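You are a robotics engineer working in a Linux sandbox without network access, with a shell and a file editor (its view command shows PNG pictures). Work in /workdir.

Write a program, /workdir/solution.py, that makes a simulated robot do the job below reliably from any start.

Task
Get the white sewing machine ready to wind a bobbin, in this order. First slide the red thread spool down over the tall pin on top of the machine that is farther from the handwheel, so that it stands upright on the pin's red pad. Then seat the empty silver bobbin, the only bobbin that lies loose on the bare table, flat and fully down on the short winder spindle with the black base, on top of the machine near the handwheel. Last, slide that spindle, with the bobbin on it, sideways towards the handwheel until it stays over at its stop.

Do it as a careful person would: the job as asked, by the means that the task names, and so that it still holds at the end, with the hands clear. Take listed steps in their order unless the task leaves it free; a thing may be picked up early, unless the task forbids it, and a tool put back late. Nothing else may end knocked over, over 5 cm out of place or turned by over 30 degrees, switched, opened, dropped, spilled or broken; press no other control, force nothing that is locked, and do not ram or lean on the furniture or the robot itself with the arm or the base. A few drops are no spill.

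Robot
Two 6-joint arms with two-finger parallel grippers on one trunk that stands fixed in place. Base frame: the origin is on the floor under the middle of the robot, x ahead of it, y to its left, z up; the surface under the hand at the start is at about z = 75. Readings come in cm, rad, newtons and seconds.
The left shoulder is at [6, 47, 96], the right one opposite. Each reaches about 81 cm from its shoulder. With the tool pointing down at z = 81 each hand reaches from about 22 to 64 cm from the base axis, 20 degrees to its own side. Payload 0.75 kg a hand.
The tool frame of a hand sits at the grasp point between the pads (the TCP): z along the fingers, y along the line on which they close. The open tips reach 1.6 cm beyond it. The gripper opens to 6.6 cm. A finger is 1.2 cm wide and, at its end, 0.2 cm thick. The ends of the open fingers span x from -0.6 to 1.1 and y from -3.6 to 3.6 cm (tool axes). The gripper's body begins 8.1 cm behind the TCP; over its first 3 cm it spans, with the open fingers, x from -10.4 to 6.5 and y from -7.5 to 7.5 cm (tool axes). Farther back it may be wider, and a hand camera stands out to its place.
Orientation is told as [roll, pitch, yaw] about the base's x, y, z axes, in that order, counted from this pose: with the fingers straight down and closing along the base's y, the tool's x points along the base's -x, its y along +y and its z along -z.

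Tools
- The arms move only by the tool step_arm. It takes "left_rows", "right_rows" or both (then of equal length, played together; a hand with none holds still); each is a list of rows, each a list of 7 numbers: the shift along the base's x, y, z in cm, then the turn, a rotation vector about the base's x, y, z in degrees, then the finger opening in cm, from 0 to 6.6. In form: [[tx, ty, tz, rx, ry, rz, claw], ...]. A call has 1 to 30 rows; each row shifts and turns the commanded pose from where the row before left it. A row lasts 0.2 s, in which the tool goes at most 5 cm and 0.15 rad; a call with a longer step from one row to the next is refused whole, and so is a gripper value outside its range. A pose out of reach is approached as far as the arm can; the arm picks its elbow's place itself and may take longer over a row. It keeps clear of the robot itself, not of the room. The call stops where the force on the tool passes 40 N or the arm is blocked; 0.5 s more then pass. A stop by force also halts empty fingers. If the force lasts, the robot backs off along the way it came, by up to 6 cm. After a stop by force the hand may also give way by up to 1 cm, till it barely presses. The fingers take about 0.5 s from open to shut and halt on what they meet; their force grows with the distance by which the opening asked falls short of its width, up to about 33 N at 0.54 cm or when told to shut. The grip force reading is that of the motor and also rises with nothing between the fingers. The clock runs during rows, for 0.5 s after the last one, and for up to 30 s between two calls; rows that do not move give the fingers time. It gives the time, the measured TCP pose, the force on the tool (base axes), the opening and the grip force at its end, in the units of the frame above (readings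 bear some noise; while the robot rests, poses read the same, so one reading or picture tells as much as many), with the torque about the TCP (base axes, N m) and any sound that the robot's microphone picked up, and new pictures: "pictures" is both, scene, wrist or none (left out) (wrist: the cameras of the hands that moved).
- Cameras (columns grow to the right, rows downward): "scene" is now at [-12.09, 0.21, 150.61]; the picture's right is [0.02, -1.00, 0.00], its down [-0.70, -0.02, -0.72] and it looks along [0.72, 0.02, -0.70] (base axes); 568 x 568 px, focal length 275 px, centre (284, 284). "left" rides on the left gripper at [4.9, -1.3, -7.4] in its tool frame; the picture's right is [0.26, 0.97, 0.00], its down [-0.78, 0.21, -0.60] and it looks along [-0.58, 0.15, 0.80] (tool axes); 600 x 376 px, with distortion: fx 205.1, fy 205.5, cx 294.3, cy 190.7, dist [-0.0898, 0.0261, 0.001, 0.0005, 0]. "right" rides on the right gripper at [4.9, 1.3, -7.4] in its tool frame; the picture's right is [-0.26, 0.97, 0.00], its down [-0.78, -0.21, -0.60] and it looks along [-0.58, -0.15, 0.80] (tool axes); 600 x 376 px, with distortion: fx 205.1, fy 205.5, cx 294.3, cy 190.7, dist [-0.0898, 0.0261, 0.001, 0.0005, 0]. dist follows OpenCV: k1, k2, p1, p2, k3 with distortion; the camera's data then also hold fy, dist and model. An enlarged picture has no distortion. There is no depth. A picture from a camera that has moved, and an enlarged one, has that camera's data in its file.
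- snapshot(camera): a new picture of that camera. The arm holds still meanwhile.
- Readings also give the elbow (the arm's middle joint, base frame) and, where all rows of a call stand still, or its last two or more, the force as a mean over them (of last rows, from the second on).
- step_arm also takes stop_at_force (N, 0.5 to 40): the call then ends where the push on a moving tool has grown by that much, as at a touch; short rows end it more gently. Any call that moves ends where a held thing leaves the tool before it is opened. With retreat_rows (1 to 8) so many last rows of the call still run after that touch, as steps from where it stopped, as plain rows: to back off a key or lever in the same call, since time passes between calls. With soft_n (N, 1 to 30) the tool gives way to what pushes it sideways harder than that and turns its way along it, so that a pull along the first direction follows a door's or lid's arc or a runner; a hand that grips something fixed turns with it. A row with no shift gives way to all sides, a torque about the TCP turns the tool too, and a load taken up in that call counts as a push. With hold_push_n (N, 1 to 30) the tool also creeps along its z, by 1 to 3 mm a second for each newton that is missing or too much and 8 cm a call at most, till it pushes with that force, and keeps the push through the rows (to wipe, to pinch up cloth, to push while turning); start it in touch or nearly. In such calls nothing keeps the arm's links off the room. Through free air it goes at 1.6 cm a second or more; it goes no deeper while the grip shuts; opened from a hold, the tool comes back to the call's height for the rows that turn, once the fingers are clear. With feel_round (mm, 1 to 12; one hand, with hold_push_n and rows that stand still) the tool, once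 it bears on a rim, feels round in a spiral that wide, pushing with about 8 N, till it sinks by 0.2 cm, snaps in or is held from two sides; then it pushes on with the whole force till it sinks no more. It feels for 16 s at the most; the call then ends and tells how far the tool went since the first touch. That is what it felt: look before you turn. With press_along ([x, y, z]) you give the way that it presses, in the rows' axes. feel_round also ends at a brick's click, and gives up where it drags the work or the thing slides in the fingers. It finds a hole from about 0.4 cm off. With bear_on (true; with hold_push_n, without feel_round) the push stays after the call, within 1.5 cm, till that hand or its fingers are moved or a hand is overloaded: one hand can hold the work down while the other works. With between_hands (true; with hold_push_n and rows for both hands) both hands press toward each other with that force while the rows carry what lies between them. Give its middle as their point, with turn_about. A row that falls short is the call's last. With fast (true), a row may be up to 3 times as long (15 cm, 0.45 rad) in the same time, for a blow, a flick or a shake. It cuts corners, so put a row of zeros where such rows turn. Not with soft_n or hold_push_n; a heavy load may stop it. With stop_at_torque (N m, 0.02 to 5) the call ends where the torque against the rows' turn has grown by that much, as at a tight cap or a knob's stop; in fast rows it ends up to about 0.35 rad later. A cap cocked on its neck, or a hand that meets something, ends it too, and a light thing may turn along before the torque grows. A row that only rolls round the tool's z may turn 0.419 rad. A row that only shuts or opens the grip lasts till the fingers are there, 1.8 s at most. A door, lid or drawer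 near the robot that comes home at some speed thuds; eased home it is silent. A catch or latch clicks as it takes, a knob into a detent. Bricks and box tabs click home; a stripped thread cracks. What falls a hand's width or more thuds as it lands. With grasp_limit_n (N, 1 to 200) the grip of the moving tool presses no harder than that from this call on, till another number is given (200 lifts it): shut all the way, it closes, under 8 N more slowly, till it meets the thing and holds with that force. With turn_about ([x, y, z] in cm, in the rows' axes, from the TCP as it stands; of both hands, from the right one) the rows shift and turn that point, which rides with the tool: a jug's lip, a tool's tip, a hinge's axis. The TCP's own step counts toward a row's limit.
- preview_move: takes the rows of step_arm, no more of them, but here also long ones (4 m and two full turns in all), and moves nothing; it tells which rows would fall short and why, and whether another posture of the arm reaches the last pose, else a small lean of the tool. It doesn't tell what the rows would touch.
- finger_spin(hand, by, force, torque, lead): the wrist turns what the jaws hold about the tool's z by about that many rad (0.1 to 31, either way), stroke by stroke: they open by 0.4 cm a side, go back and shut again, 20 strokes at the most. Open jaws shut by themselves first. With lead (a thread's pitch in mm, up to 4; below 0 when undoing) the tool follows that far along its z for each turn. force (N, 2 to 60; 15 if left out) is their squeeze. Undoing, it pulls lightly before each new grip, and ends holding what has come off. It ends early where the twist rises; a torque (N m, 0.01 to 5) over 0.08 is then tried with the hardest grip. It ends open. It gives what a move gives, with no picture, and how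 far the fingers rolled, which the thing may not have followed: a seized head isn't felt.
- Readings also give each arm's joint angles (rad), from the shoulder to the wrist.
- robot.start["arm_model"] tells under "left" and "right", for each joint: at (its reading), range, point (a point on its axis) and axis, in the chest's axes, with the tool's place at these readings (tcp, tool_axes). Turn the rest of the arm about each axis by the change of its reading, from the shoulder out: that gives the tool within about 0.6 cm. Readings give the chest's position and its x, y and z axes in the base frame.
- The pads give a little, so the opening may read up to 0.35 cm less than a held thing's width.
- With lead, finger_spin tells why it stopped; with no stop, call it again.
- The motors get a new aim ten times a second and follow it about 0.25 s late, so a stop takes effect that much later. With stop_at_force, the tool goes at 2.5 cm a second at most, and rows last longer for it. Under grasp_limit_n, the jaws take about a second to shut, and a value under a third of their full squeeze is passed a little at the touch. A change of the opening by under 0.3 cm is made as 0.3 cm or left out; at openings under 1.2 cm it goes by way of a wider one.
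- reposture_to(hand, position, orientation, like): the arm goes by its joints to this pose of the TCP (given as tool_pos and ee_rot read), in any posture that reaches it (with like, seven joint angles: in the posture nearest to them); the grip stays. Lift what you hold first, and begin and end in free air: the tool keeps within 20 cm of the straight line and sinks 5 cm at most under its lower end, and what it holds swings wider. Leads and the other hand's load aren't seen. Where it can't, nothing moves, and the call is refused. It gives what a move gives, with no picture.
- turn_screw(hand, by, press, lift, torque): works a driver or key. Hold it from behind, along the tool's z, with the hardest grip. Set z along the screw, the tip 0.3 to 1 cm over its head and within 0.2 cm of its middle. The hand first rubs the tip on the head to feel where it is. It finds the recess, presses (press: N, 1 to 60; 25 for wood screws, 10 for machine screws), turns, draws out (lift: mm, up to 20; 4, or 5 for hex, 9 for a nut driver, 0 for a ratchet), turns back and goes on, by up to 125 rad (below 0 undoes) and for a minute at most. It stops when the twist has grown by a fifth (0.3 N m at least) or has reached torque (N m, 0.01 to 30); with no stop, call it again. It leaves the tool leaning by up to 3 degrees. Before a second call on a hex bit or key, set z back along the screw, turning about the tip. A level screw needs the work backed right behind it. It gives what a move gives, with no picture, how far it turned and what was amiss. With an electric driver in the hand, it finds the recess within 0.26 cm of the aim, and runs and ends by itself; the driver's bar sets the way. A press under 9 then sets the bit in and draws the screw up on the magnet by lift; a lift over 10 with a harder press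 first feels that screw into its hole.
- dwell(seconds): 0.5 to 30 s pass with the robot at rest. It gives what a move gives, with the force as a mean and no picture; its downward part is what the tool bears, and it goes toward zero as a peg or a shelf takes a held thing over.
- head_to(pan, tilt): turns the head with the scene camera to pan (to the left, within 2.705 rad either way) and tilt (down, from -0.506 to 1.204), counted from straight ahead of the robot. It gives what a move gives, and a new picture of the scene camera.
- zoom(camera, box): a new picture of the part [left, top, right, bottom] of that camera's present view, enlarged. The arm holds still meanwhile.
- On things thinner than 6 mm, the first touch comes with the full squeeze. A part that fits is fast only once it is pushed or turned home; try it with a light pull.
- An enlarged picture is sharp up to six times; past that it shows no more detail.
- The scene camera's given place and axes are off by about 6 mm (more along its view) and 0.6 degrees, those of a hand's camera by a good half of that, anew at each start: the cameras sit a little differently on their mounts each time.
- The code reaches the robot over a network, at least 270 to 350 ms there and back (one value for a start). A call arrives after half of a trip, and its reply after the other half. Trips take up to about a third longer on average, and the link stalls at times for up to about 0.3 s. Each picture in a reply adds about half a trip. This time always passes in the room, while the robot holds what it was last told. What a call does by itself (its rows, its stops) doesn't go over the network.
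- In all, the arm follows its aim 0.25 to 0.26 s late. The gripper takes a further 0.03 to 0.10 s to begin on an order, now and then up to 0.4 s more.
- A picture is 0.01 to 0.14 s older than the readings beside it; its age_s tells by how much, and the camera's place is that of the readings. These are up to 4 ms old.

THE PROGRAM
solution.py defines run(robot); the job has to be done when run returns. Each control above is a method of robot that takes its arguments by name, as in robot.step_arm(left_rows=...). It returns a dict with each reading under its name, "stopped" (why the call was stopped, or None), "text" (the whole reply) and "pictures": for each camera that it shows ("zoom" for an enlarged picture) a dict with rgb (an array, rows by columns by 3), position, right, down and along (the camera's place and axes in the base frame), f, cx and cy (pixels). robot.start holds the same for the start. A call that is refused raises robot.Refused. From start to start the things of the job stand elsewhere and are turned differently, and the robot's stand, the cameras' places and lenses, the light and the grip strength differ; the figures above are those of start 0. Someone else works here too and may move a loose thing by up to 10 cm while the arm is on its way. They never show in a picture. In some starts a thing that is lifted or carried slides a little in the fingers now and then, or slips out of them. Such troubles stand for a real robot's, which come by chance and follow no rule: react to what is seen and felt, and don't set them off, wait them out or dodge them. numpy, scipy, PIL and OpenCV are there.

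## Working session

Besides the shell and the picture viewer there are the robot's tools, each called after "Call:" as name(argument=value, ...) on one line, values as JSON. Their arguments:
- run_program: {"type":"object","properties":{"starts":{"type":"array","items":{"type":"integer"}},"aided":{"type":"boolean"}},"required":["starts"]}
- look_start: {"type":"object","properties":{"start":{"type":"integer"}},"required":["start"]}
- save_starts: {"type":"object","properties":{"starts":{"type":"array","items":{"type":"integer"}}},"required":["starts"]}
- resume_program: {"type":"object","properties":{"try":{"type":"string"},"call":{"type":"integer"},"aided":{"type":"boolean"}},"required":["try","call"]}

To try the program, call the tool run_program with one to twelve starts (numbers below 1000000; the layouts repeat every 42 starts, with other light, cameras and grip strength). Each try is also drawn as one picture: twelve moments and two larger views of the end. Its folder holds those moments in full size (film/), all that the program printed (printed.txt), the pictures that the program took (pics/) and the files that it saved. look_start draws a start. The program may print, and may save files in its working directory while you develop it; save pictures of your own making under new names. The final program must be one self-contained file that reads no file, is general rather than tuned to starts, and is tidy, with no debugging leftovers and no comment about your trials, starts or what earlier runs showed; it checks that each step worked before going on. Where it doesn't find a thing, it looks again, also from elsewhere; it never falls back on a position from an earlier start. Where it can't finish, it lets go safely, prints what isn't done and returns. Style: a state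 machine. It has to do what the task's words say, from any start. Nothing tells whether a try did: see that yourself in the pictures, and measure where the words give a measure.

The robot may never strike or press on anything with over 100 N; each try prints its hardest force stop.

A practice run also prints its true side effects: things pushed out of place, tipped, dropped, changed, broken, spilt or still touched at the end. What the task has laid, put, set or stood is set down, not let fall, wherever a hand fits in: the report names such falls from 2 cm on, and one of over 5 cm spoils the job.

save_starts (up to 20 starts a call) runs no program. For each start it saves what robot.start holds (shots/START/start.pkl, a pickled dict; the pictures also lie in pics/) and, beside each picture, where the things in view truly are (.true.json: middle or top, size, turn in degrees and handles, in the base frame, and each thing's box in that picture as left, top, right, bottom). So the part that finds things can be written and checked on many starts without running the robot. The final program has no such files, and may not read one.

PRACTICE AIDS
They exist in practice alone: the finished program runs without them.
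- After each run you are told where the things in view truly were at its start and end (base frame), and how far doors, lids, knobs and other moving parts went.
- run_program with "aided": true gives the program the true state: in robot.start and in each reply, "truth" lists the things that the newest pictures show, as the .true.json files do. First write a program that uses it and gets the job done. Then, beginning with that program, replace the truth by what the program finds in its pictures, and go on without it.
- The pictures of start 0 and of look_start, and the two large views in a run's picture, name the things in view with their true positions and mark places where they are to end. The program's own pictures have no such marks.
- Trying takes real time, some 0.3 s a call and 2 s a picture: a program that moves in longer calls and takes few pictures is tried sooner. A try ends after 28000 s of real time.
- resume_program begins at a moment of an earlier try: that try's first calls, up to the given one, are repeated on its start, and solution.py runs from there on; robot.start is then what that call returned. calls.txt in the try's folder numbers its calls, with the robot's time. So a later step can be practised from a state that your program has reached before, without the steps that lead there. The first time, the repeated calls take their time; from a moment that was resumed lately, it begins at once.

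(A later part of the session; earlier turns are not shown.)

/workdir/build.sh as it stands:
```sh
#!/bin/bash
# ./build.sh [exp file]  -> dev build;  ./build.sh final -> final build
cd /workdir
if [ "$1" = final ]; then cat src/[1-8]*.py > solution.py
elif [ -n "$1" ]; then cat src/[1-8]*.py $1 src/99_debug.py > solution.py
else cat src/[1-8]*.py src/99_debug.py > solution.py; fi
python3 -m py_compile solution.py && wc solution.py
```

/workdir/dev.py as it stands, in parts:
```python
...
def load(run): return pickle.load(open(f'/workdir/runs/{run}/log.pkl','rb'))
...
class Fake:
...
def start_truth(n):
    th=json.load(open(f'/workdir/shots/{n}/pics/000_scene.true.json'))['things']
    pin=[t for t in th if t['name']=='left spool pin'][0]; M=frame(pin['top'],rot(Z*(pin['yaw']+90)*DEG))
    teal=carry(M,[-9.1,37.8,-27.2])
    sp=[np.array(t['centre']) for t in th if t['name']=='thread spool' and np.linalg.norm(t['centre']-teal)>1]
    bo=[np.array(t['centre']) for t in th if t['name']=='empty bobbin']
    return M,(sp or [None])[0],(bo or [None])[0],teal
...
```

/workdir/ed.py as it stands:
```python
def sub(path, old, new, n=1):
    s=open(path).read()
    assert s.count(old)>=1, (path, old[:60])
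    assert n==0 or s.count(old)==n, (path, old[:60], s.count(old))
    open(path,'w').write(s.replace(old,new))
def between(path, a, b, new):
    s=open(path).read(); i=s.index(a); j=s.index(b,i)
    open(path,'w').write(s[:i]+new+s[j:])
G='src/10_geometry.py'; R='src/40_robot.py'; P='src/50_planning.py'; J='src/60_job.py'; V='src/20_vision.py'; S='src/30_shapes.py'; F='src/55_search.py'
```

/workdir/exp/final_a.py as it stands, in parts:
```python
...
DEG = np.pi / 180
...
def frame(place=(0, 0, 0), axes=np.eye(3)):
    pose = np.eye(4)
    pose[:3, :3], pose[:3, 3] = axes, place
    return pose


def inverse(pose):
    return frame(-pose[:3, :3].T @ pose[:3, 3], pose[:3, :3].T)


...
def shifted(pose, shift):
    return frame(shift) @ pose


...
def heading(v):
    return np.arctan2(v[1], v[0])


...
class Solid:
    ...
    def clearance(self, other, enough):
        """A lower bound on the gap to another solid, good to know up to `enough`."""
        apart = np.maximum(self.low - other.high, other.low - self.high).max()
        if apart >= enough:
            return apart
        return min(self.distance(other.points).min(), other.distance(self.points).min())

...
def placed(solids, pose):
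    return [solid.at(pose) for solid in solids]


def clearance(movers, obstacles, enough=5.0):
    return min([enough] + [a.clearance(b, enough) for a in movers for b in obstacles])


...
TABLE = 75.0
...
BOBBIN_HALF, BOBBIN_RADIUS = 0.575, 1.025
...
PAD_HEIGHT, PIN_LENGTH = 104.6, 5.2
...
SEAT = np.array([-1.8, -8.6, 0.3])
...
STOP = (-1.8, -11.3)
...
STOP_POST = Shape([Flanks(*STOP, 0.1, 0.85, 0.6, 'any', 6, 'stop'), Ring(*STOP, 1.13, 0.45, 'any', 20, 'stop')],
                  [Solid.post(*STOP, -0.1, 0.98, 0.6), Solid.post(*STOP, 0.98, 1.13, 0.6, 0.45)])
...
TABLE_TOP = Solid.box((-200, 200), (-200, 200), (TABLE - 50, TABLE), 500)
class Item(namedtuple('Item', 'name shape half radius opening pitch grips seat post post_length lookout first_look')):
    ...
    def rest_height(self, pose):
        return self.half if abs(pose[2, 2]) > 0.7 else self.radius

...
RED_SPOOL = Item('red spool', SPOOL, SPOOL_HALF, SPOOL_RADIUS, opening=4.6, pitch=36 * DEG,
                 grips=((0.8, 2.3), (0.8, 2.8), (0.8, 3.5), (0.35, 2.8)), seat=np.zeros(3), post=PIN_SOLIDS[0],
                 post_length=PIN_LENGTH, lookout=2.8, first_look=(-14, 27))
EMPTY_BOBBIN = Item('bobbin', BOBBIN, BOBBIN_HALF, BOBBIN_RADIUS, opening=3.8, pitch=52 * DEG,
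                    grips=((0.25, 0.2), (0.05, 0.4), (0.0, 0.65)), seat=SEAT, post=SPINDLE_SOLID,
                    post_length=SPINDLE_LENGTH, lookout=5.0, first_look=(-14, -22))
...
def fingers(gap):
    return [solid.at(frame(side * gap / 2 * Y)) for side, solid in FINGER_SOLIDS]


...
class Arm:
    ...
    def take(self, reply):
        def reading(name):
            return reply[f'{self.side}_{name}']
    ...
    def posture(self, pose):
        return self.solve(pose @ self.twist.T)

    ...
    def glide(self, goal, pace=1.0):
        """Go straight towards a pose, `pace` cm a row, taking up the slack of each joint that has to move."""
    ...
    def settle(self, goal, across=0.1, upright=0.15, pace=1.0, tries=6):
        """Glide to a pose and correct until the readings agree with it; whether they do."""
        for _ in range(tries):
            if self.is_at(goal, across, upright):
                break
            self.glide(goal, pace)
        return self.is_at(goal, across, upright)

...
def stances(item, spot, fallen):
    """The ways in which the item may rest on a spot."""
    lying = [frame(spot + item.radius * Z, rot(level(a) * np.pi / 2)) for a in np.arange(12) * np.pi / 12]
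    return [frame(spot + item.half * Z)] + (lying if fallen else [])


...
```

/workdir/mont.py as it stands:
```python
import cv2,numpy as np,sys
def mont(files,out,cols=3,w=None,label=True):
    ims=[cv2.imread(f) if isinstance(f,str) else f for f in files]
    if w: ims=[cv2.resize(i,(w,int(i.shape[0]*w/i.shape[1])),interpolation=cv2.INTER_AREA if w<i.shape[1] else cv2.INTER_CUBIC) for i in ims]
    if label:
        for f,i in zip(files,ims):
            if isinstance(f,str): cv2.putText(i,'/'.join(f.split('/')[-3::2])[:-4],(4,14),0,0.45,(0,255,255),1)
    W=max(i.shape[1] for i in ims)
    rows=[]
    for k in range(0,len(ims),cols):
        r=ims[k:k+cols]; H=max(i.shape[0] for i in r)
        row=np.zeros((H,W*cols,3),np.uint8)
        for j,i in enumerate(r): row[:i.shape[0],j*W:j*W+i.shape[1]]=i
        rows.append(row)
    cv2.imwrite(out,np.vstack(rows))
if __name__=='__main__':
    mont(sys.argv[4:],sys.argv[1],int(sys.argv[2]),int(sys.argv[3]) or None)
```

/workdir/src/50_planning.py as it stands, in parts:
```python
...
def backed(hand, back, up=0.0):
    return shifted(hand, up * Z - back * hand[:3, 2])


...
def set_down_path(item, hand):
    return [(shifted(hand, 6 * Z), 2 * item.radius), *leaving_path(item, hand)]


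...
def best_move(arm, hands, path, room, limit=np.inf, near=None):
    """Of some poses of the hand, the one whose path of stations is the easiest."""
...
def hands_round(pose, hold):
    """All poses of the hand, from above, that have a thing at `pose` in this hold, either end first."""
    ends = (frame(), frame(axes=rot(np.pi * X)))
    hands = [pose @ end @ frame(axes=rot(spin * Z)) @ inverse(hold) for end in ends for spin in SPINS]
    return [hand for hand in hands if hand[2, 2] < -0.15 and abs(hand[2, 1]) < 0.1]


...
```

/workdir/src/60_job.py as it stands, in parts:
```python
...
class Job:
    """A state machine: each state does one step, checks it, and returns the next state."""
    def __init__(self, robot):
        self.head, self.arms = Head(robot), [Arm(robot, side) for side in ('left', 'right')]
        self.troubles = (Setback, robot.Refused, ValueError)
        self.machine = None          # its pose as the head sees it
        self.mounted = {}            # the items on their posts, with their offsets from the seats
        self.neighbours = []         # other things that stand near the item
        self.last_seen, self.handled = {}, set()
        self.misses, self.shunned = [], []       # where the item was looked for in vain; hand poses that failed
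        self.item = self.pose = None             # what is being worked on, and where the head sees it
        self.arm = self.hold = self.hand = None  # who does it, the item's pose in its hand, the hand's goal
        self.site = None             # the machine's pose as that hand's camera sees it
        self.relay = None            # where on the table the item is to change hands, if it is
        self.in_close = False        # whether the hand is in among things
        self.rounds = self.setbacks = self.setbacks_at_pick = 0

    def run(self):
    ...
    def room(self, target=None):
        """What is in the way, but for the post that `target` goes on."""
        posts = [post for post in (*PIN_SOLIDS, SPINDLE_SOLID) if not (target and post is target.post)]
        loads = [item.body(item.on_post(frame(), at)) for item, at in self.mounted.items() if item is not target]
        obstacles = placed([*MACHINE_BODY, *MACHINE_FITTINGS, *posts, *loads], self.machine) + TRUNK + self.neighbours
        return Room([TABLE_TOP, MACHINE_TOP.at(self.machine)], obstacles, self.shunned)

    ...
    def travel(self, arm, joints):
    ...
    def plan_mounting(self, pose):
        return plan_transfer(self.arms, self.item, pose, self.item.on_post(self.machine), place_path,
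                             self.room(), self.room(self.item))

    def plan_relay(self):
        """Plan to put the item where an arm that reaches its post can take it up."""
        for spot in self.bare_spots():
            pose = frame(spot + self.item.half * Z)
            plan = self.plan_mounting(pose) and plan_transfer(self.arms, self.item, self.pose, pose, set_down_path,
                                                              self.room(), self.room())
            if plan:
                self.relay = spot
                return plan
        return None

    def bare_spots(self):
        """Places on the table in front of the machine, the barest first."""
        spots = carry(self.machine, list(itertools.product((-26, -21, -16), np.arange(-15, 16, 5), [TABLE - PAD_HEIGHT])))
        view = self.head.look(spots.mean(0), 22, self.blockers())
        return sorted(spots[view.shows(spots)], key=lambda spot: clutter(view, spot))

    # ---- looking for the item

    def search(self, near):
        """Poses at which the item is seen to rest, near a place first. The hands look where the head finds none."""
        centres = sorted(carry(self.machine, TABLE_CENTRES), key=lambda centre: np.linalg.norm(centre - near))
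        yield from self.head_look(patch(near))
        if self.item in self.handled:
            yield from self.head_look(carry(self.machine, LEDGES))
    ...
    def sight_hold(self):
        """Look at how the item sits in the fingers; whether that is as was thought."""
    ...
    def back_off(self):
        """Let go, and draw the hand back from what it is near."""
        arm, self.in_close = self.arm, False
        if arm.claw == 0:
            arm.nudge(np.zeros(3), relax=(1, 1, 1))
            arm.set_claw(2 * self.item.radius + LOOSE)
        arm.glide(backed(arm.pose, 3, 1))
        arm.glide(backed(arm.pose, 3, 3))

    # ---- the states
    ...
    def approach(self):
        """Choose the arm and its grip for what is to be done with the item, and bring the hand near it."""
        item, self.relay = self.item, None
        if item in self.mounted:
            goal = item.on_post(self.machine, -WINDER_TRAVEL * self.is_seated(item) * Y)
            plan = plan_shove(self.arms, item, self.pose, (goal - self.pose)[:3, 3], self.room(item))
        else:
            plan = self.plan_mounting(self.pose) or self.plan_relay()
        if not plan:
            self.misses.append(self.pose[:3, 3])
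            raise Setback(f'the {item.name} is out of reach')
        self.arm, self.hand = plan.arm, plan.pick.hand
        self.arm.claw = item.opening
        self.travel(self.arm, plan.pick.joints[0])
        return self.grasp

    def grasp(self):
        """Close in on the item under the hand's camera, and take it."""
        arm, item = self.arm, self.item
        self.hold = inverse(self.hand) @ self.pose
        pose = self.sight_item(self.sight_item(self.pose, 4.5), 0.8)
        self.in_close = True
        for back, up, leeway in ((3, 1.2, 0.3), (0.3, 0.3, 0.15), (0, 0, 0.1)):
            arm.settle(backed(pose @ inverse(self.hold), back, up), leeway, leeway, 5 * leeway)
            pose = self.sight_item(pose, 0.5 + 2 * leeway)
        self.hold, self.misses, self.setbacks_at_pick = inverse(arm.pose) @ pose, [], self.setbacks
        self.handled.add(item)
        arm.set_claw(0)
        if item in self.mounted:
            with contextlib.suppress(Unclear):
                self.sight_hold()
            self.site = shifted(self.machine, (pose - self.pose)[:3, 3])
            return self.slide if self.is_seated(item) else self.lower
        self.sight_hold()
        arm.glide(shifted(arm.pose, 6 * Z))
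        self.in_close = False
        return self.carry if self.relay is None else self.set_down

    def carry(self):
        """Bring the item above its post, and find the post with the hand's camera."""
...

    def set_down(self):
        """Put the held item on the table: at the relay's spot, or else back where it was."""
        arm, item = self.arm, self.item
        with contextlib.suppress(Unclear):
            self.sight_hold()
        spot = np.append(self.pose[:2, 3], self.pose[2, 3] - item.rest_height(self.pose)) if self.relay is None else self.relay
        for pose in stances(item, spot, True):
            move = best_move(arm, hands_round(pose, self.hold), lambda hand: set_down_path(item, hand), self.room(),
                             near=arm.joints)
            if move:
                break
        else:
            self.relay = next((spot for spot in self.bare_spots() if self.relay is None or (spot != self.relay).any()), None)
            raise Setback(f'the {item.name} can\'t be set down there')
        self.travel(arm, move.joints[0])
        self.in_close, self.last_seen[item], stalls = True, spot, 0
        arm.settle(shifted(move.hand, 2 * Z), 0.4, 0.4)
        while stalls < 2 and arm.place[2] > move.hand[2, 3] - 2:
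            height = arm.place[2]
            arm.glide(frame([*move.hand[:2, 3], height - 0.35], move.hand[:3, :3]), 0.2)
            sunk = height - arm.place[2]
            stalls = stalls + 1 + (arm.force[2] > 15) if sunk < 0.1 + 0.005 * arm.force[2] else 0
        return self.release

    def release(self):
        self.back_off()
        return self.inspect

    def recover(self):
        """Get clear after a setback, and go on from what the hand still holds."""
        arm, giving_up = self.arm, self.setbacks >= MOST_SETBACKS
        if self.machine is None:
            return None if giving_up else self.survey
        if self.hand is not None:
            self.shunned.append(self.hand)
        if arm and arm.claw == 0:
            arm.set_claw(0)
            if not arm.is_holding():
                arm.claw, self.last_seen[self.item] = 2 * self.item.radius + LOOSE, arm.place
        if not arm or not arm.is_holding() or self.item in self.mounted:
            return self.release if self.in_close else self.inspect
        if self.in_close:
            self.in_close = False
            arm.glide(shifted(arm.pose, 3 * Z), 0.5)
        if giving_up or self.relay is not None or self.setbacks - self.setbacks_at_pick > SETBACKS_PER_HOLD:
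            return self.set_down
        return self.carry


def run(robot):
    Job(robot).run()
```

```bash
cd /workdir && cat > t30.py <<'E'
from dev import *
L=load('033_start291'); n=39
st=pickle.load(open(f'shots/{n}/start.pkl','rb')); job=Job(Fake(st)); M,sp,bo,teal=start_truth(n); job.machine=M
job.mounted[RED_SPOOL]=np.zeros(3); item=job.item=EMPTY_BOBBIN; arm=job.arms[1]
arm.take(L['log'][78][2])
v=[v for v in L['views'] if v['call']==80][0]; f=max(v['fits'],key=lambda f:f['quality'])
pose=v['pose']@inverse(arm.mount)
print('hand from view',pose[:3,3],arm.place)
pose[:3,3]=arm.place
hold=inverse(pose)@f['pose']; arm.twist=frame(axes=arm.reading[:3,:3].T@pose[:3,:3])
spots=carry(M, list(itertools.product((-26, -21, -16), np.arange(-15, 16, 5), [TABLE - PAD_HEIGHT])))
h=hands_round(frame(spots[0]+item.half*Z),hold); print(len(h),'floor clearance',clearance(placed([*fingers(2.95),arm.case],h[0]),[TABLE_TOP]),clearance(placed([arm.case],h[0]),[TABLE_TOP]))
for up in (0,0.2,0.5):
    print(up,[None if (m:=best_move(arm,hands_round(frame(s+(item.half+up)*Z),hold),lambda hand:set_down_path(item,hand),job.room(),near=arm.joints)) is None else round(float(m.cost),1) for s in spots])
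E
python3 t30.py
```

```text
hand from view [ 50.796 -10.36   83.138] [ 50.76 -10.4   83.23]
36 floor clearance 0.3794412074705633 0.968493848130791
0 [0.6, 0.6, 0.6, 0.6, 1.0, None, None, 0.3, 0.3, 0.3, 0.6, 1.6, None, None, 0.3, 0.3, 0.4, 0.8, None, None, None]
0.2 [0.6, 0.6, 0.6, 0.6, 1.0, None, None, 0.3, 0.3, 0.3, 0.6, 1.5, None, None, 0.3, 0.3, 0.4, 0.8, None, None, None]
0.5 [0.6, 0.6, 0.6, 0.6, 1.0, None, None, 0.3, 0.3, 0.3, 0.5, 1.5, None, None, 0.3, 0.3, 0.4, 0.7, None, None, None]
```

```bash
cd /workdir && python3 - <<'E'
from ed import *
sub('t30.py',"pose=v['pose']@inverse(arm.mount)","c=L['views'][1]; cf=max(c['fits'],key=lambda f:f['quality']); print([(w['call'],round(max(f['quality'] for f in w['fits']),2)) for w in L['views'][:4]]); arm.mount=inverse(cf['pose'])@c['pose']; pose=v['pose']@inverse(arm.mount)")
sub('t30.py',"print(len(h),","print(len(h),hold[:3,2],")
E
python3 t30.py
```

```text
Traceback (most recent call last):
  File "/workdir/t30.py", line 7, in <module>
    c=L['views'][1]; cf=max(c['fits'],key=lambda f:f['quality']); print([(w['call'],round(max(f['quality'] for f in w['fits']),2)) for w in L['views'][:4]]); arm.mount=inverse(cf['pose'])@c['pose']; pose=v['pose']@inverse(arm.mount)
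                                                                                          ~~~^^^^^^^^^^^^^^^^^^^^^^^^^^^^^^^^^
ValueError: max() iterable argument is empty
```

```bash
cd /workdir && python3 - <<'E'
from ed import *
sub('t30.py',"print([(w['call'],round(max(f['quality'] for f in w['fits']),2)) for w in L['views'][:4]]);","print([(w['call'],len(w['fits'])) for w in L['views'][:4]],cf['quality']);")
E
python3 t30.py
```

```text
[(2, 3), (4, 3), (4, 0), (5, 12)] 0.919791406490897
hand from view [ 50.76 -10.4   83.23] [ 50.76 -10.4   83.23]
36 [-0.807  0.002 -0.591] floor clearance 0.3897198259937369 0.9567242123947182
0 [0.6, 0.6, 0.6, 0.6, 1.0, None, None, 0.3, 0.3, 0.3, 0.6, 1.6, None, None, 0.3, 0.3, 0.4, 0.8, None, None, None]
0.2 [0.6, 0.6, 0.6, 0.6, 1.0, None, None, 0.3, 0.3, 0.3, 0.6, 1.5, None, None, 0.3, 0.3, 0.4, 0.8, None, None, None]
0.5 [0.6, 0.6, 0.6, 0.6, 1.0, None, None, 0.3, 0.3, 0.3, 0.6, 1.5, None, None, 0.3, 0.3, 0.4, 0.7, None, None, None]
```

```bash
cd /workdir && cat > t31.py <<'E'
from dev import *
def check(run):
    L=load(run); n=int(run.split('start')[1])%42
    st=pickle.load(open(f'shots/{n}/start.pkl','rb')); job=Job(Fake(st)); M=start_truth(n)[0]
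    ev=L['events']; s=[i for i,e in enumerate(ev) if e[2]=='slide']
    if not s: return
    a,b,c=ev[s[-1]][0],ev[s[-1]+1][0],ev[s[-1]+2][0]
    side='left' if 'left_rows' in L['log'][a][1] else 'right'; arm=job.arms[side=='right']
    cal=L['views'][side=='right']; cf=max(cal['fits'],key=lambda f:f['quality']); arm.mount=inverse(cf['pose'])@cal['pose']
    v=[v for v in L['views'] if v['call']<=a][-1]; f=max(v['fits'],key=lambda f:f['quality'])
    hand=v['pose']@inverse(arm.mount); arm.take(L['log'][a-2][2]); arm.twist=frame(axes=arm.reading[:3,:3].T@hand[:3,:3]); hold=inverse(hand)@f['pose']
    arm.take(L['log'][b-1][2]); site=frame((arm.pose@hold)[:3,3],M[:3,:3])@frame(-SEAT-BOBBIN_HALF*Z+0.8*Y)
    post=placed(STOP_POST.solids,site); out=f'{run} p{np.arcsin(-arm.pose[2,2])/DEG:.0f} az{heading(M[:3,:3].T@arm.pose[:3,2])/DEG:.0f}'
    prev=arm.pose; p0=arm.place
    for k in range(b,c):
        arm.take(L['log'][k][2]); cl=[]
        for t in np.linspace(0,1,6):
            h=frame(prev[:3,3]*(1-t)+t*arm.place,arm.pose[:3,:3]); cl.append(clearance(placed([*fingers(arm.gap),arm.case],h),post))
        out+=f' | {min(cl):.2f} F{np.linalg.norm(arm.force):.0f}'+(f' d{(M[:3,:3].T@(arm.place-p0)).round(1)}' if k==b+1 else '')+(' STOP' if L['log'][k][2]['stopped'] else ''); prev=arm.pose
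    print(out)
for p in sys.argv[1:]:
    for r in sorted(glob.glob(f'runs/{p}*')): check(r[5:])
E
python3 t31.py 033 030
```

```text
033_start252 p53 az70 | 0.49 F13 | 0.57 F5 d[-0. -0.  0.] | 0.57 F10 | 1.80 F10
033_start259 p37 az71 | 0.37 F12 | 0.53 F5 d[-0.  -0.   0.1] | 0.55 F28 | 1.51 F8
033_start268 p33 az-41 | 0.43 F3 | 0.44 F6 d[ 0.1 -0.1  0.2] | 0.48 F18 | 2.90 F9
033_start273 p61 az90 | 0.83 F2 | 0.89 F4 d[-0.3  0.  -0. ] | 0.89 F9 | 2.00 F17
033_start276 p37 az71 | 0.27 F2 | 0.48 F17 d[ 0.  -0.   0.2] | 0.59 F32 | 1.55 F10
033_start277 p61 az71 | 0.62 F8 | 0.81 F3 d[-0. -0.  0.] | 0.83 F7 | 2.45 F17
033_start280 p61 az92 | 0.90 F3 | 0.98 F3 d[ 0.  -0.1 -0.1] | 0.98 F9 | 2.07 F17
033_start281 p37 az71 | 0.50 F15 | 0.62 F10 d[ 0. -0. -0.] | 0.62 F26 | 1.83 F8
033_start282 p32 az71 | 0.08 F6 | 0.18 F5 d[-0.3  0.3  0. ] | 0.14 F23 STOP
033_start283 p42 az71 | 0.36 F4 | 0.55 F4 d[-0.  -0.1  0. ] | 0.56 F32 | 1.46 F9
033_start288 p47 az71 | 0.47 F2 | 0.62 F2 d[-0.  -0.1 -0. ] | 0.62 F8 | 1.78 F7
030_start1 p46 az91 | 0.65 F3 | 1.01 F2 d[-0.1 -0.   0. ] | 0.95 F9 | 1.51 F9
030_start13 p42 az92 | 0.48 F7 | 0.80 F1 d[-0.  0.  0.] | 0.80 F8 | 2.02 F8
030_start14 p41 az81 | 0.39 F6 | 0.70 F2 d[-0. -0.  0.] | 0.70 F9 | 1.91 F10
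030_start19 p32 az91 | 0.27 F2 | 0.43 F12 d[-0.1 -0.1 -0. ] | 0.42 F8 | 1.27 F8
030_start2 p53 az60 | 0.27 F3 | 0.30 F3 d[-0.2  0.1 -0. ] | 0.28 F8 | 1.42 F8
030_start29 p32 az81 | 0.30 F9 | 0.61 F2 d[ 0.  -0.  -0.2] | 0.59 F28 | 1.22 F8
030_start3 p46 az91 | 0.71 F3 | 0.98 F1 d[-0. -0. -0.] | 1.01 F9 | 1.94 F10
030_start31 p37 az80 | 0.39 F13 | 0.66 F1 d[-0.1  0.1  0.1] | 0.67 F32 | 1.62 F10
030_start32 p33 az81 | 0.21 F8 | 0.59 F6 d[-0.  -0.1 -0. ] | 0.58 F26 | 1.27 F8
030_start33 p47 az91 | 0.74 F9 | 1.03 F7 d[-0. -0.  0.] | 1.04 F9 | 1.92 F11
030_start34 p46 az92 | 0.62 F2 | 0.95 F2 d[ 0.  -0.1 -0. ] | 0.90 F8 | 1.47 F8
030_start35 p42 az92 | 0.44 F12 | 0.71 F13 d[-0.  0.  0.] | 0.69 F9 | 1.37 F7
```

```bash
cd /workdir && python3 - <<'E'
from ed import *
sub(J,'''        self.relay = None            # where on the table the item is to change hands, if it is
''','''        self.taken = None            # the hand's pose when it took the item
        self.relaying = False        # whether the item is to change hands on the table
''')
sub(J,'''            if plan:
                self.relay = spot
                return plan
        return None

''','''            if plan:
                self.relaying = True
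                return plan
        return None

    def plan_set_down(self):
        """The hand's pose that puts the held item on the table; at worst the pose in which it was taken."""
        arm, item = self.arm, self.item
        origin = self.pose[:3, 3] - item.rest_height(self.pose) * Z
        for spot in ([] if self.relaying else [origin]) + self.bare_spots():
            for pose in stances(item, spot + 0.3 * Z, True):
                move = best_move(arm, hands_round(pose, self.hold), lambda hand: set_down_path(item, hand), self.room(),
                                 limit=3.0, near=arm.joints)
                if move and (not self.relaying or self.plan_mounting(frame(spot + item.half * Z))):
                    return move.hand
        return self.taken

''')
sub(J,'''        arm.glide(backed(arm.pose, 3, 1))
        arm.glide(backed(arm.pose, 3, 3))
''','''        with contextlib.suppress(Setback):
            arm.glide(backed(arm.pose, 3, 1))
        arm.glide(backed(arm.pose, 3, 3))
''')
sub(J,"item, self.relay = self.item, None","item, self.relaying = self.item, False")
sub(J,'''        self.handled.add(item)
''','''        self.handled.add(item)
        self.taken = arm.pose
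''')
sub(J,'''        arm.glide(shifted(arm.pose, 6 * Z))
        self.in_close = False
        return self.carry if self.relay is None else self.set_down
''','''        arm.glide(shifted(arm.pose, 6 * Z))
        self.in_close = False
        return self.set_down if self.relaying else self.carry
''')
between(J,'    def set_down(self):','    def release(self):','''    def set_down(self):
        """Put the held item on the table, for the other hand or for a new grip."""
        arm, item = self.arm, self.item
        with contextlib.suppress(Unclear):
            self.sight_hold()
        hand = self.plan_set_down()
        self.travel(arm, arm.posture(shifted(hand, 6 * Z)))
        self.in_close, self.last_seen[item], stalls = True, (hand @ self.hold)[:3, 3], 0
        arm.settle(shifted(hand, 2 * Z), 0.4, 0.4)
        while stalls < 2 and arm.place[2] > hand[2, 3] - 2.3:
            height = arm.place[2]
            arm.glide(frame([*hand[:2, 3], height - 0.35], hand[:3, :3]), 0.2)
            sunk = height - arm.place[2]
            stalls = stalls + 1 + (arm.force[2] > 15) if sunk < 0.1 + 0.005 * arm.force[2] else 0
        return self.release

''')
sub(J,"if giving_up or self.relay is not None or","if giving_up or self.relaying or")
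E
grep -n "relay" src/*.py; python3 - <<'E'
from dev import *
L=load('033_start252')
print(' '.join(f'{e[2][:4]}{e[0]}' for e in L['events'][:22]))
for k in range(20,46):
    name,kw,rep=L['log'][k]
    side='left' if 'left_rows' in kw else 'right'
    print(k,name,kw.get('camera',''),rep.get(side+'_tool_pos',''),rep.get(side+'_force',''),rep.get(side+'_finger_gap',''),[ (t.get('centre'),t.get('tilt')) for t in rep.get('truth') or [] if t['name'] in('thread spool',) and abs(t['centre'][1]-36)>1])
E
```

```text
src/60_job.py:26:        self.relaying = False        # whether the item is to change hands on the table
src/60_job.py:85:    def plan_relay(self):
src/60_job.py:92:                self.relaying = True
src/60_job.py:100:        for spot in ([] if self.relaying else [origin]) + self.bare_spots():
src/60_job.py:104:                if move and (not self.relaying or self.plan_mounting(frame(spot + item.half * Z))):
src/60_job.py:292:        item, self.relaying = self.item, False
src/60_job.py:297:            plan = self.plan_mounting(self.pose) or self.plan_relay()
src/60_job.py:327:        return self.set_down if self.relaying else self.carry
src/60_job.py:447:        if giving_up or self.relaying or self.setbacks - self.setbacks_at_pick > SETBACKS_PER_HOLD:
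surv0 insp5 find6 appr8 gras9 carr24 reco28 carr29 set_30 rele39 insp43 find46 appr48 gras49 carr67 thre72 lowe93 rele101 insp105 find107 appr109 gras110
20 zoom left    [([31.1, 18.2, 77.4], 0)]
21 step_arm  [30.81, 19.21, 78.64] [0.4, 0.0, -0.9] 2.11 [([31.1, 18.2, 77.4], 0)]
22 zoom left    [([31.1, 18.2, 77.4], 0)]
23 step_arm  [31.02, 18.83, 84.79] [0.8, 1.9, -10.6] 2.11 [([31.4, 17.9, 83.7], 1)]
24 zoom left    [([31.4, 17.9, 83.7], 1)]
25 step_arm  [39.7, 4.75, 116.29] [-10.8, 11.2, -9.2] 2.11 [([39.7, 4.8, 114.3], 2)]
26 step_arm  [39.72, 4.75, 116.31] [-9.0, 9.8, -6.9] 2.11 [([39.7, 4.8, 114.3], 2)]
27 zoom left    [([39.7, 4.8, 114.3], 2)]
28 step_arm  [39.74, 4.74, 116.33] [-6.8, 8.4, -5.1] 2.11 [([39.7, 4.8, 114.3], 2)]
29 zoom left    [([39.7, 4.8, 114.3], 2)]
30 zoom left    [([39.7, 4.8, 114.3], 2)]
31 step_arm  [31.32, 19.09, 85.17] [-2.1, 9.0, 3.7] 2.11 [([31.5, 18.2, 83.8], 2)]
32 step_arm  [31.55, 19.04, 80.8] [-3.9, 6.0, 5.6] 2.11 [([31.7, 18.1, 79.5], 2)]
33 step_arm  [31.69, 18.77, 80.27] [-5.4, 9.5, 5.6] 2.11 [([31.7, 17.8, 78.9], 3)]
34 step_arm  [31.55, 18.83, 79.79] [0.7, -2.9, 5.6] 2.11 [([31.6, 17.9, 78.4], 3)]
35 step_arm  [31.55, 18.89, 79.22] [-2.7, 8.3, 6.7] 2.11 [([31.6, 17.9, 77.9], 3)]
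36 step_arm  [31.61, 18.83, 78.83] [-4.2, 8.6, 9.8] 2.11 [([31.7, 17.8, 77.5], 3)]
37 step_arm  [31.73, 18.63, 78.84] [-4.0, 12.0, 13.4] 2.11 [([31.8, 17.6, 77.5], 3)]
38 step_arm  [31.79, 18.51, 78.81] [0.8, 3.5, 16.6] 2.11 [([31.8, 17.5, 77.4], 2)]
39 step_arm  [31.76, 18.47, 78.84] [2.0, 2.4, -1.0] 2.11 [([31.8, 17.5, 77.4], 2)]
40 step_arm  [31.55, 18.32, 78.75] [-0.4, 2.3, -2.4] 3.3 [([31.8, 17.3, 77.4], 0)]
41 step_arm  [29.46, 17.44, 81.68] [4.3, -8.4, -9.7] 3.3 [([31.8, 17.3, 77.4], 0)]
42 step_arm  [27.47, 16.63, 86.71] [1.5, 0.4, -10.3] 3.3 [([31.8, 17.3, 77.4], 0)]
43 step_arm  [34.86, 39.38, 113.14] [1.6, -1.9, -8.7] 3.3 [([31.8, 17.3, 77.4], 0)]
44 step_arm  [28.23, 51.15, 119.49] [3.3, -1.9, -8.2] 3.3 [([31.8, 17.3, 77.4], 0)]
45 zoom scene    [([31.8, 17.3, 77.4], 0)]
```

```bash
cd /workdir && ./build.sh
```

```text
 1588  9612 77866 solution.py
```

Call:
run_program(starts=[291,333,375,417,310,352,318,324], aided=true)

```text
start 291: the program ran to its end; ended at 377 s after 192 calls; force stops 0; side effects: none; picture: runs/034_start291/film.png
truly, at the start (base frame, cm): thread spool middle [36.0, 35.8, 77.4], turned -72.0 degrees; left spool pin top [60.1, 13.2, 104.6], turned -90.0 degrees; empty bobbin middle [51.9, -10.6, 75.6], turned -90.0 degrees; winder bobbin seat top [58.3, 4.6, 104.9], turned -90.0 degrees; tension dial middle [55.3, 31.4, 99.0], turned to 60.0 degrees (shut 0.0, open 160.0); carrying handle middle [54.6, 17.5, 105.0], turned to -0.0 degrees (shut 0.0, open 90.0); tailors chalk middle [43.3, -40.0, 75.3], turned -90.0 degrees; thread spool middle [51.0, 51.0, 77.4], turned -90.0 degrees
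truly, at the end (base frame, cm): thread spool middle [60.0, 13.2, 107.0], turned 177.0 degrees; left spool pin top [60.1, 13.2, 104.6], turned -90.0 degrees; empty bobbin middle [58.3, 3.8, 105.5], turned -148.0 degrees; winder bobbin seat top [58.3, 3.8, 104.9], turned -90.0 degrees; bobbin winder middle [58.3, 3.8, 104.6], slid to 0.8 (shut 0.0, open 0.8); tension dial middle [55.3, 31.4, 99.0], turned to 60.0 degrees (shut 0.0, open 160.0); carrying handle middle [54.6, 17.5, 105.0], turned to -0.0 degrees (shut 0.0, open 90.0)
truly, parts that move: tension dial turns from 0 (shut) to 160 (open) degrees: 60 at the start, 60 to 60 on the way, 60 at the end; carrying handle turns from 0 (shut) to 90 (open) degrees: -0 at the start, -0 to -0 on the way, -0 at the end; bobbin winder slides from 0 (shut) to 8 (open) mm: 0 at the start, 0 to 8 on the way, 8 at the end; pattern dial turns from 0 (shut) to 280 (open) degrees: 0 at the start, 0 to 0 on the way, 0 at the end; reverse lever slides from 0 (shut) to 11 (open) mm: -0 at the start, -0 to -0 on the way, -0 at the end; length dial turns from 0 (shut) to 220 (open) degrees: 110 at the start, 110 to 110 on the way, 110 at the end; power switch turns from -12 (shut) to 12 (open) degrees: -12 at the start, -12 to -12 on the way, -12 at the end; handwheel turns from 0 (shut) to 360 (open) degrees: -0 at the start, -0.7 to -0 on the way, -0.7 at the end
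   ! 186 step_arm {'heard': 'click'}
The machine is ready to wind a bobbin.
surv0 insp6 find7 appr9 gras11 carr24 thre28 lowe43 rele52 insp56 find58 appr60 gras63 set_80 rele93 insp97 find100 appr102 gras103 carr116 thre120 lowe153 rele158 insp162 appr164 gras165 slid180 rele186 insp190

start 333: the program ran to its end; ended at 375 s after 187 calls; force stops 0; side effects: none; picture: runs/034_start333/film.png
truly, at the start (base frame, cm): thread spool middle [36.0, 35.8, 77.4], turned -72.0 degrees; left spool pin top [60.1, 13.2, 104.6], turned -90.0 degrees; empty bobbin middle [51.9, -10.6, 75.6], turned -90.0 degrees; winder bobbin seat top [58.3, 4.6, 104.9], turned -90.0 degrees; tension dial middle [55.3, 31.4, 99.0], turned to 60.0 degrees (shut 0.0, open 160.0); carrying handle middle [54.6, 17.5, 105.0], turned to -0.0 degrees (shut 0.0, open 90.0); tailors chalk middle [43.3, -40.0, 75.3], turned -90.0 degrees; thread spool middle [51.0, 51.0, 77.4], turned -90.0 degrees
truly, at the end (base frame, cm): thread spool middle [60.0, 13.2, 107.0], turned 167.0 degrees; left spool pin top [60.1, 13.2, 104.6], turned -90.0 degrees; empty bobbin middle [58.3, 3.8, 105.5], turned -137.0 degrees; winder bobbin seat top [58.3, 3.8, 104.9], turned -90.0 degrees; bobbin winder middle [58.3, 3.8, 104.6], slid to 0.8 (shut 0.0, open 0.8); tension dial middle [55.3, 31.4, 99.0], turned to 60.0 degrees (shut 0.0, open 160.0); carrying handle middle [54.6, 17.5, 105.0], turned to -0.0 degrees (shut 0.0, open 90.0)
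truly, parts that move: tension dial turns from 0 (shut) to 160 (open) degrees: 60 at the start, 60 to 60 on the way, 60 at the end; carrying handle turns from 0 (shut) to 90 (open) degrees: -0 at the start, -0 to -0 on the way, -0 at the end; bobbin winder slides from 0 (shut) to 8 (open) mm: 0 at the start, 0 to 8 on the way, 8 at the end; pattern dial turns from 0 (shut) to 280 (open) degrees: 0 at the start, 0 to 0 on the way, 0 at the end; reverse lever slides from 0 (shut) to 11 (open) mm: -0 at the start, -0 to -0 on the way, -0 at the end; length dial turns from 0 (shut) to 220 (open) degrees: 110 at the start, 110 to 110 on the way, 110 at the end; handwheel turns from 0 (shut) to 360 (open) degrees: -0 at the start, -0.6 to -0 on the way, -0.6 at the end; winder spindle turns from 0 (shut) to 360 (open) degrees: -0 at the start, -10.2 to 9.2 on the way, 6.4 at the end
   ! 181 step_arm {'heard': 'click'}
The machine is ready to wind a bobbin.
surv0 insp5 find6 appr8 gras10 carr25 thre30 lowe46 rele55 insp59 find61 appr63 gras66 set_78 rele88 insp92 find95 appr97 gras98 carr112 thre117 lowe148 rele154 insp158 appr160 gras161 slid177 rele181 insp185

start 375: the program ran to its end; ended at 405 s after 210 calls; force stops 0; side effects: none; picture: runs/034_start375/film.png
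truly, at the start (base frame, cm): thread spool middle [36.0, 35.8, 77.4], turned -72.0 degrees; left spool pin top [60.1, 13.2, 104.6], turned -90.0 degrees; empty bobbin middle [51.9, -10.6, 75.6], turned -90.0 degrees; winder bobbin seat top [58.3, 4.6, 104.9], turned -90.0 degrees; tension dial middle [55.3, 31.4, 99.0], turned to 60.0 degrees (shut 0.0, open 160.0); carrying handle middle [54.6, 17.5, 105.0], turned to -0.0 degrees (shut 0.0, open 90.0); tailors chalk middle [43.3, -40.0, 75.3], turned -90.0 degrees; thread spool middle [51.0, 51.0, 77.4], turned -90.0 degrees
truly, at the end (base frame, cm): thread spool middle [60.1, 13.2, 107.0], turned 171.0 degrees; left spool pin top [60.1, 13.2, 104.6], turned -90.0 degrees; empty bobbin middle [58.3, 3.8, 105.5], turned -4.0 degrees; winder bobbin seat top [58.3, 3.8, 104.9], turned -90.0 degrees; bobbin winder middle [58.3, 3.8, 104.6], slid to 0.8 (shut 0.0, open 0.8); tension dial middle [55.3, 31.4, 99.0], turned to 60.0 degrees (shut 0.0, open 160.0); carrying handle middle [54.6, 17.5, 105.0], turned to -0.0 degrees (shut 0.0, open 90.0)
truly, parts that move: tension dial turns from 0 (shut) to 160 (open) degrees: 60 at the start, 60 to 60 on the way, 60 at the end; carrying handle turns from 0 (shut) to 90 (open) degrees: -0 at the start, -0 to -0 on the way, -0 at the end; bobbin winder slides from 0 (shut) to 8 (open) mm: 0 at the start, 0 to 8 on the way, 8 at the end; pattern dial turns from 0 (shut) to 280 (open) degrees: 0 at the start, 0 to 0 on the way, 0 at the end; reverse lever slides from 0 (shut) to 11 (open) mm: -0 at the start, -0 to -0 on the way, -0 at the end; length dial turns from 0 (shut) to 220 (open) degrees: 110 at the start, 110 to 110 on the way, 110 at the end; power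 switch turns from -12 (shut) to 12 (open) degrees: -12 at the start, -12 to -12 on the way, -12 at the end; handwheel turns from 0 (shut) to 360 (open) degrees: -0 at the start, -0.7 to -0 on the way, -0.7 at the end
grasp: the bobbin isn't where it was
   ! 203 step_arm {'heard': 'click'}
The machine is ready to wind a bobbin.
surv0 insp5 find6 appr8 gras10 carr21 thre26 lowe44 rele54 insp58 find60 appr62 gras65 set_78 rele90 insp94 find97 appr99 gras100 reco104 rele104 insp106 find109 appr111 gras113 carr130 thre135 lowe170 rele175 insp179 appr181 gras182 slid197 rele204 insp208

start 417: the program ran to its end; ended at 423 s after 215 calls; force stops 0; side effects: none; picture: runs/034_start417/film.png
truly, at the start (base frame, cm): thread spool middle [36.0, 35.8, 77.4], turned -72.0 degrees; left spool pin top [60.1, 13.2, 104.6], turned -90.0 degrees; empty bobbin middle [51.9, -10.6, 75.6], turned -90.0 degrees; winder bobbin seat top [58.3, 4.6, 104.9], turned -90.0 degrees; carrying handle middle [54.6, 17.5, 105.0], turned to -0.0 degrees (shut 0.0, open 90.0); tailors chalk middle [43.3, -40.0, 75.3], turned -90.0 degrees; thread spool middle [51.0, 51.0, 77.4], turned -90.0 degrees
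truly, at the end (base frame, cm): thread spool middle [60.1, 13.2, 107.0], turned 168.0 degrees; left spool pin top [60.1, 13.2, 104.6], turned -90.0 degrees; empty bobbin middle [58.3, 3.8, 105.5], turned -149.0 degrees; winder bobbin seat top [58.3, 3.8, 104.9], turned -90.0 degrees; bobbin winder middle [58.3, 3.8, 104.6], slid to 0.8 (shut 0.0, open 0.8); carrying handle middle [54.6, 17.5, 105.0], turned to -0.0 degrees (shut 0.0, open 90.0)
truly, parts that move: carrying handle turns from 0 (shut) to 90 (open) degrees: -0 at the start, -0 to -0 on the way, -0 at the end; tension dial turns from 0 (shut) to 160 (open) degrees: 60 at the start, 60 to 60 on the way, 60 at the end; bobbin winder slides from 0 (shut) to 8 (open) mm: 0 at the start, 0 to 8 on the way, 8 at the end; pattern dial turns from 0 (shut) to 280 (open) degrees: 0 at the start, 0 to 0 on the way, 0 at the end; reverse lever slides from 0 (shut) to 11 (open) mm: -0 at the start, -0 to -0 on the way, -0 at the end; length dial turns from 0 (shut) to 220 (open) degrees: 110 at the start, 110 to 110 on the way, 110 at the end; power switch turns from -12 (shut) to 12 (open) degrees: -12 at the start, -12 to -12 on the way, -12 at the end; handwheel turns from 0 (shut) to 360 (open) degrees: -0 at the start, -0.7 to -0 on the way, -0.7 at the end
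grasp: the bobbin isn't where it was
   ! 208 step_arm {'heard': 'click'}
The machine is ready to wind a bobbin.
surv0 insp5 find6 appr8 gras9 carr24 thre29 lowe48 rele57 insp61 find63 appr65 gras68 reco73 rele73 insp75 find78 appr80 gras82 set_95 rele105 insp109 find112 appr114 gras115 carr131 thre136 lowe169 rele175 insp179 appr181 gras182 slid202 rele209 insp213

start 310: the program ran to its end; ended at 293 s after 154 calls; force stops 0; side effects: none; picture: runs/034_start310/film.png
truly, at the start (base frame, cm): thread spool middle [30.6, 43.4, 77.4], turned 130.0 degrees; left spool pin top [55.1, 18.2, 104.6], turned -90.0 degrees; empty bobbin middle [41.9, -4.8, 75.6], turned -125.0 degrees; winder bobbin seat top [53.3, 9.6, 104.9], turned -90.0 degrees; tension dial middle [50.3, 36.4, 99.0], turned to 60.0 degrees (shut 0.0, open 160.0); carrying handle middle [49.6, 22.5, 105.0], turned to -0.0 degrees (shut 0.0, open 90.0); extension table middle [52.0, 34.5, 79.9], turned -90.0 degrees; thread spool middle [46.0, 56.0, 77.4], turned -90.0 degrees; tailors chalk middle [38.3, -35.0, 75.3], turned -90.0 degrees; length dial middle [47.9, 10.7, 99.3], turned to 110.0 degrees (shut 0.0, open 220.0); sewing machine middle [52.0, 23.0, 92.4], turned -90.0 degrees
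truly, at the end (base frame, cm): thread spool middle [55.1, 18.3, 107.0], turned -2.0 degrees; left spool pin top [55.1, 18.2, 104.6], turned -90.0 degrees; empty bobbin middle [53.3, 8.8, 105.5], turned -144.0 degrees; winder bobbin seat top [53.3, 8.8, 104.9], turned -90.0 degrees; bobbin winder middle [53.3, 8.8, 104.6], slid to 0.8 (shut 0.0, open 0.8); tension dial middle [50.3, 36.4, 99.0], turned to 60.0 degrees (shut 0.0, open 160.0); carrying handle middle [49.6, 22.5, 105.0], turned to -0.0 degrees (shut 0.0, open 90.0)
truly, parts that move: tension dial turns from 0 (shut) to 160 (open) degrees: 60 at the start, 60 to 60 on the way, 60 at the end; carrying handle turns from 0 (shut) to 90 (open) degrees: -0 at the start, -0 to -0 on the way, -0 at the end; length dial turns from 0 (shut) to 220 (open) degrees: 110 at the start, 110 to 110 on the way, 110 at the end; take-up lever slides from -50 (shut) to 30 (open) mm: -0 at the start, -0 to -0 on the way, -0 at the end; bobbin winder slides from 0 (shut) to 8 (open) mm: 0 at the start, 0 to 8 on the way, 8 at the end; needle threader lever slides from 0 (shut) to 22 (open) mm: -0 at the start, -0 to -0 on the way, -0 at the end; needle bar slides from -17 (shut) to 17 (open) mm: 6.3 at the start, 6.3 to 6.3 on the way, 6.3 at the end; needle bar carrier slides from -3 (shut) to 3 (open) mm: 0 at the start, 0 to 0 on the way, 0 at the end
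   ! 147 step_arm {'heard': 'click'}
The machine is ready to wind a bobbin.
surv0 insp6 find7 appr9 gras10 carr23 thre28 lowe46 rele57 insp61 find63 appr65 gras67 carr81 thre85 lowe112 rele119 insp123 appr125 gras126 slid143 rele148 insp152

start 352: the program ran to its end; ended at 338 s after 179 calls; force stops 0; side effects: none; picture: runs/034_start352/film.png
truly, at the start (base frame, cm): thread spool middle [30.6, 43.4, 77.4], turned 130.0 degrees; left spool pin top [55.1, 18.2, 104.6], turned -90.0 degrees; empty bobbin middle [41.9, -4.8, 75.6], turned -125.0 degrees; winder bobbin seat top [53.3, 9.6, 104.9], turned -90.0 degrees; carrying handle middle [49.6, 22.5, 105.0], turned to -0.0 degrees (shut 0.0, open 90.0); extension table middle [52.0, 34.5, 79.9], turned -90.0 degrees; thread spool middle [46.0, 56.0, 77.4], turned -90.0 degrees; tailors chalk middle [38.3, -35.0, 75.3], turned -90.0 degrees; length dial middle [47.9, 10.7, 99.3], turned to 110.0 degrees (shut 0.0, open 220.0); sewing machine middle [52.0, 23.0, 92.4], turned -90.0 degrees
truly, at the end (base frame, cm): thread spool middle [55.1, 18.3, 107.0], turned -2.0 degrees; left spool pin top [55.1, 18.2, 104.6], turned -90.0 degrees; empty bobbin middle [53.3, 8.8, 105.5], turned -149.0 degrees; winder bobbin seat top [53.3, 8.8, 104.9], turned -90.0 degrees; bobbin winder middle [53.3, 8.8, 104.6], slid to 0.8 (shut 0.0, open 0.8); carrying handle middle [49.6, 22.5, 105.0], turned to -0.0 degrees (shut 0.0, open 90.0)
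truly, parts that move: carrying handle turns from 0 (shut) to 90 (open) degrees: -0 at the start, -0 to -0 on the way, -0 at the end; length dial turns from 0 (shut) to 220 (open) degrees: 110 at the start, 110 to 110 on the way, 110 at the end; tension dial turns from 0 (shut) to 160 (open) degrees: 60 at the start, 60 to 60 on the way, 60 at the end; take-up lever slides from -50 (shut) to 30 (open) mm: -0 at the start, -0 to -0 on the way, -0 at the end; bobbin winder slides from 0 (shut) to 8 (open) mm: 0 at the start, 0 to 8 on the way, 8 at the end; needle threader lever slides from 0 (shut) to 22 (open) mm: -0 at the start, -0 to -0 on the way, -0 at the end; needle bar slides from -17 (shut) to 17 (open) mm: 6.3 at the start, 6.3 to 6.3 on the way, 6.3 at the end; needle bar carrier slides from -3 (shut) to 3 (open) mm: 0 at the start, 0 to 0 on the way, 0 at the end
grasp: the bobbin isn't where it was
   ! 173 step_arm {'heard': 'click'}
The machine is ready to wind a bobbin.
surv0 insp5 find6 appr8 gras9 carr21 thre26 lowe44 rele53 insp57 find59 appr61 gras63 reco67 rele67 insp69 find72 appr74 gras76 carr87 thre91 lowe136 rele142 insp146 appr148 gras149 slid166 rele173 insp177

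start 318: the program ran to its end; ended at 264 s after 142 calls; force stops 0; side effects: none; picture: runs/034_start318/film.png
truly, at the start (base frame, cm): thread spool middle [42.8, 20.8, 77.4], turned -132.0 degrees; left spool pin top [60.1, 3.2, 104.6], turned -90.0 degrees; empty bobbin middle [40.5, -18.1, 75.6], turned -156.0 degrees; winder bobbin seat top [58.3, -5.4, 104.9], turned -90.0 degrees; tension dial middle [55.3, 21.4, 99.0], turned to 60.0 degrees (shut 0.0, open 160.0); tailors chalk middle [43.3, -50.0, 75.3], turned -90.0 degrees; thread spool middle [51.0, 41.0, 77.4], turned -90.0 degrees; lint brush middle [35.0, 65.1, 75.3], turned -90.0 degrees
truly, at the end (base frame, cm): thread spool middle [60.0, 3.2, 107.0], turned 159.0 degrees; left spool pin top [60.1, 3.2, 104.6], turned -90.0 degrees; empty bobbin middle [58.3, -6.2, 105.5], turned 138.0 degrees; winder bobbin seat top [58.3, -6.2, 104.9], turned -90.0 degrees; bobbin winder middle [58.3, -6.2, 104.6], slid to 0.8 (shut 0.0, open 0.8)
truly, parts that move: tension dial turns from 0 (shut) to 160 (open) degrees: 60 at the start, 60 to 60 on the way, 60 at the end; bobbin winder slides from 0 (shut) to 8 (open) mm: 0 at the start, 0 to 8 on the way, 8 at the end; feed dogs slides from -4 (shut) to 4 (open) mm: -0 at the start, -0 to -0 on the way, -0 at the end; presser bar slides from -2 (shut) to 11 (open) mm: 6.4 at the start, 6.4 to 6.4 on the way, 6.4 at the end; reverse lever slides from 0 (shut) to 11 (open) mm: -0 at the start, -0 to -0 on the way, -0 at the end; pattern dial turns from 0 (shut) to 280 (open) degrees: 0 at the start, 0 to 0 on the way, 0 at the end; carrying handle turns from 0 (shut) to 90 (open) degrees: -0 at the start, -0 to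 -0 on the way, -0 at the end; length dial turns from 0 (shut) to 220 (open) degrees: 110 at the start, 110 to 110 on the way, 110 at the end
   ! 136 step_arm {'heard': 'click'}
The machine is ready to wind a bobbin.
surv0 insp5 find6 appr8 gras9 carr22 thre26 lowe38 rele47 insp51 find53 appr55 gras56 carr67 thre71 lowe108 rele113 insp117 appr119 gras120 slid130 rele136 insp140

start 324: the program ran to its end; ended at 286 s after 156 calls; force stops 0; side effects: none; picture: runs/034_start324/film.png
truly, at the start (base frame, cm): thread spool middle [46.1, 34.6, 77.4], turned 98.0 degrees; left spool pin top [60.1, 3.2, 104.6], turned -90.0 degrees; empty bobbin middle [42.8, -22.6, 75.6], turned -160.0 degrees; winder bobbin seat top [58.3, -5.4, 104.9], turned -90.0 degrees; tension dial middle [55.3, 21.4, 99.0], turned to 60.0 degrees (shut 0.0, open 160.0); tailors chalk middle [43.3, -50.0, 75.3], turned -90.0 degrees; thread spool middle [51.0, 41.0, 77.4], turned -90.0 degrees; lint brush middle [35.0, 65.1, 75.3], turned -90.0 degrees
truly, at the end (base frame, cm): thread spool middle [60.1, 3.3, 107.0], turned 26.0 degrees; left spool pin top [60.1, 3.2, 104.6], turned -90.0 degrees; empty bobbin middle [58.3, -6.2, 105.5], turned 133.0 degrees; winder bobbin seat top [58.3, -6.2, 104.9], turned -90.0 degrees; bobbin winder middle [58.3, -6.2, 104.6], slid to 0.8 (shut 0.0, open 0.8)
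truly, parts that move: tension dial turns from 0 (shut) to 160 (open) degrees: 60 at the start, 60 to 60 on the way, 60 at the end; bobbin winder slides from 0 (shut) to 8 (open) mm: 0 at the start, 0 to 8 on the way, 8 at the end; needle threader lever slides from 0 (shut) to 22 (open) mm: -0 at the start, -0 to -0 on the way, -0 at the end; needle bar carrier slides from -3 (shut) to 3 (open) mm: 0 at the start, 0 to 0 on the way, 0 at the end; needle bar slides from -17 (shut) to 17 (open) mm: 6.3 at the start, 6.3 to 6.3 on the way, 6.3 at the end; feed dogs slides from -4 (shut) to 4 (open) mm: -0 at the start, -0 to -0 on the way, -0 at the end; presser bar slides from -2 (shut) to 11 (open) mm: 6.4 at the start, 6.4 to 6.4 on the way, 6.4 at the end; carrying handle turns from 0 (shut) to 90 (open) degrees: -0 at the start, -0 to -0 on the way, -0 at the end
   ! 149 step_arm {'heard': 'click'}
The machine is ready to wind a bobbin.
surv0 insp5 find6 appr8 gras9 carr25 thre30 lowe57 rele66 insp70 find72 appr74 gras75 carr90 thre94 lowe119 rele124 insp128 appr130 gras131 slid145 rele150 insp154
```

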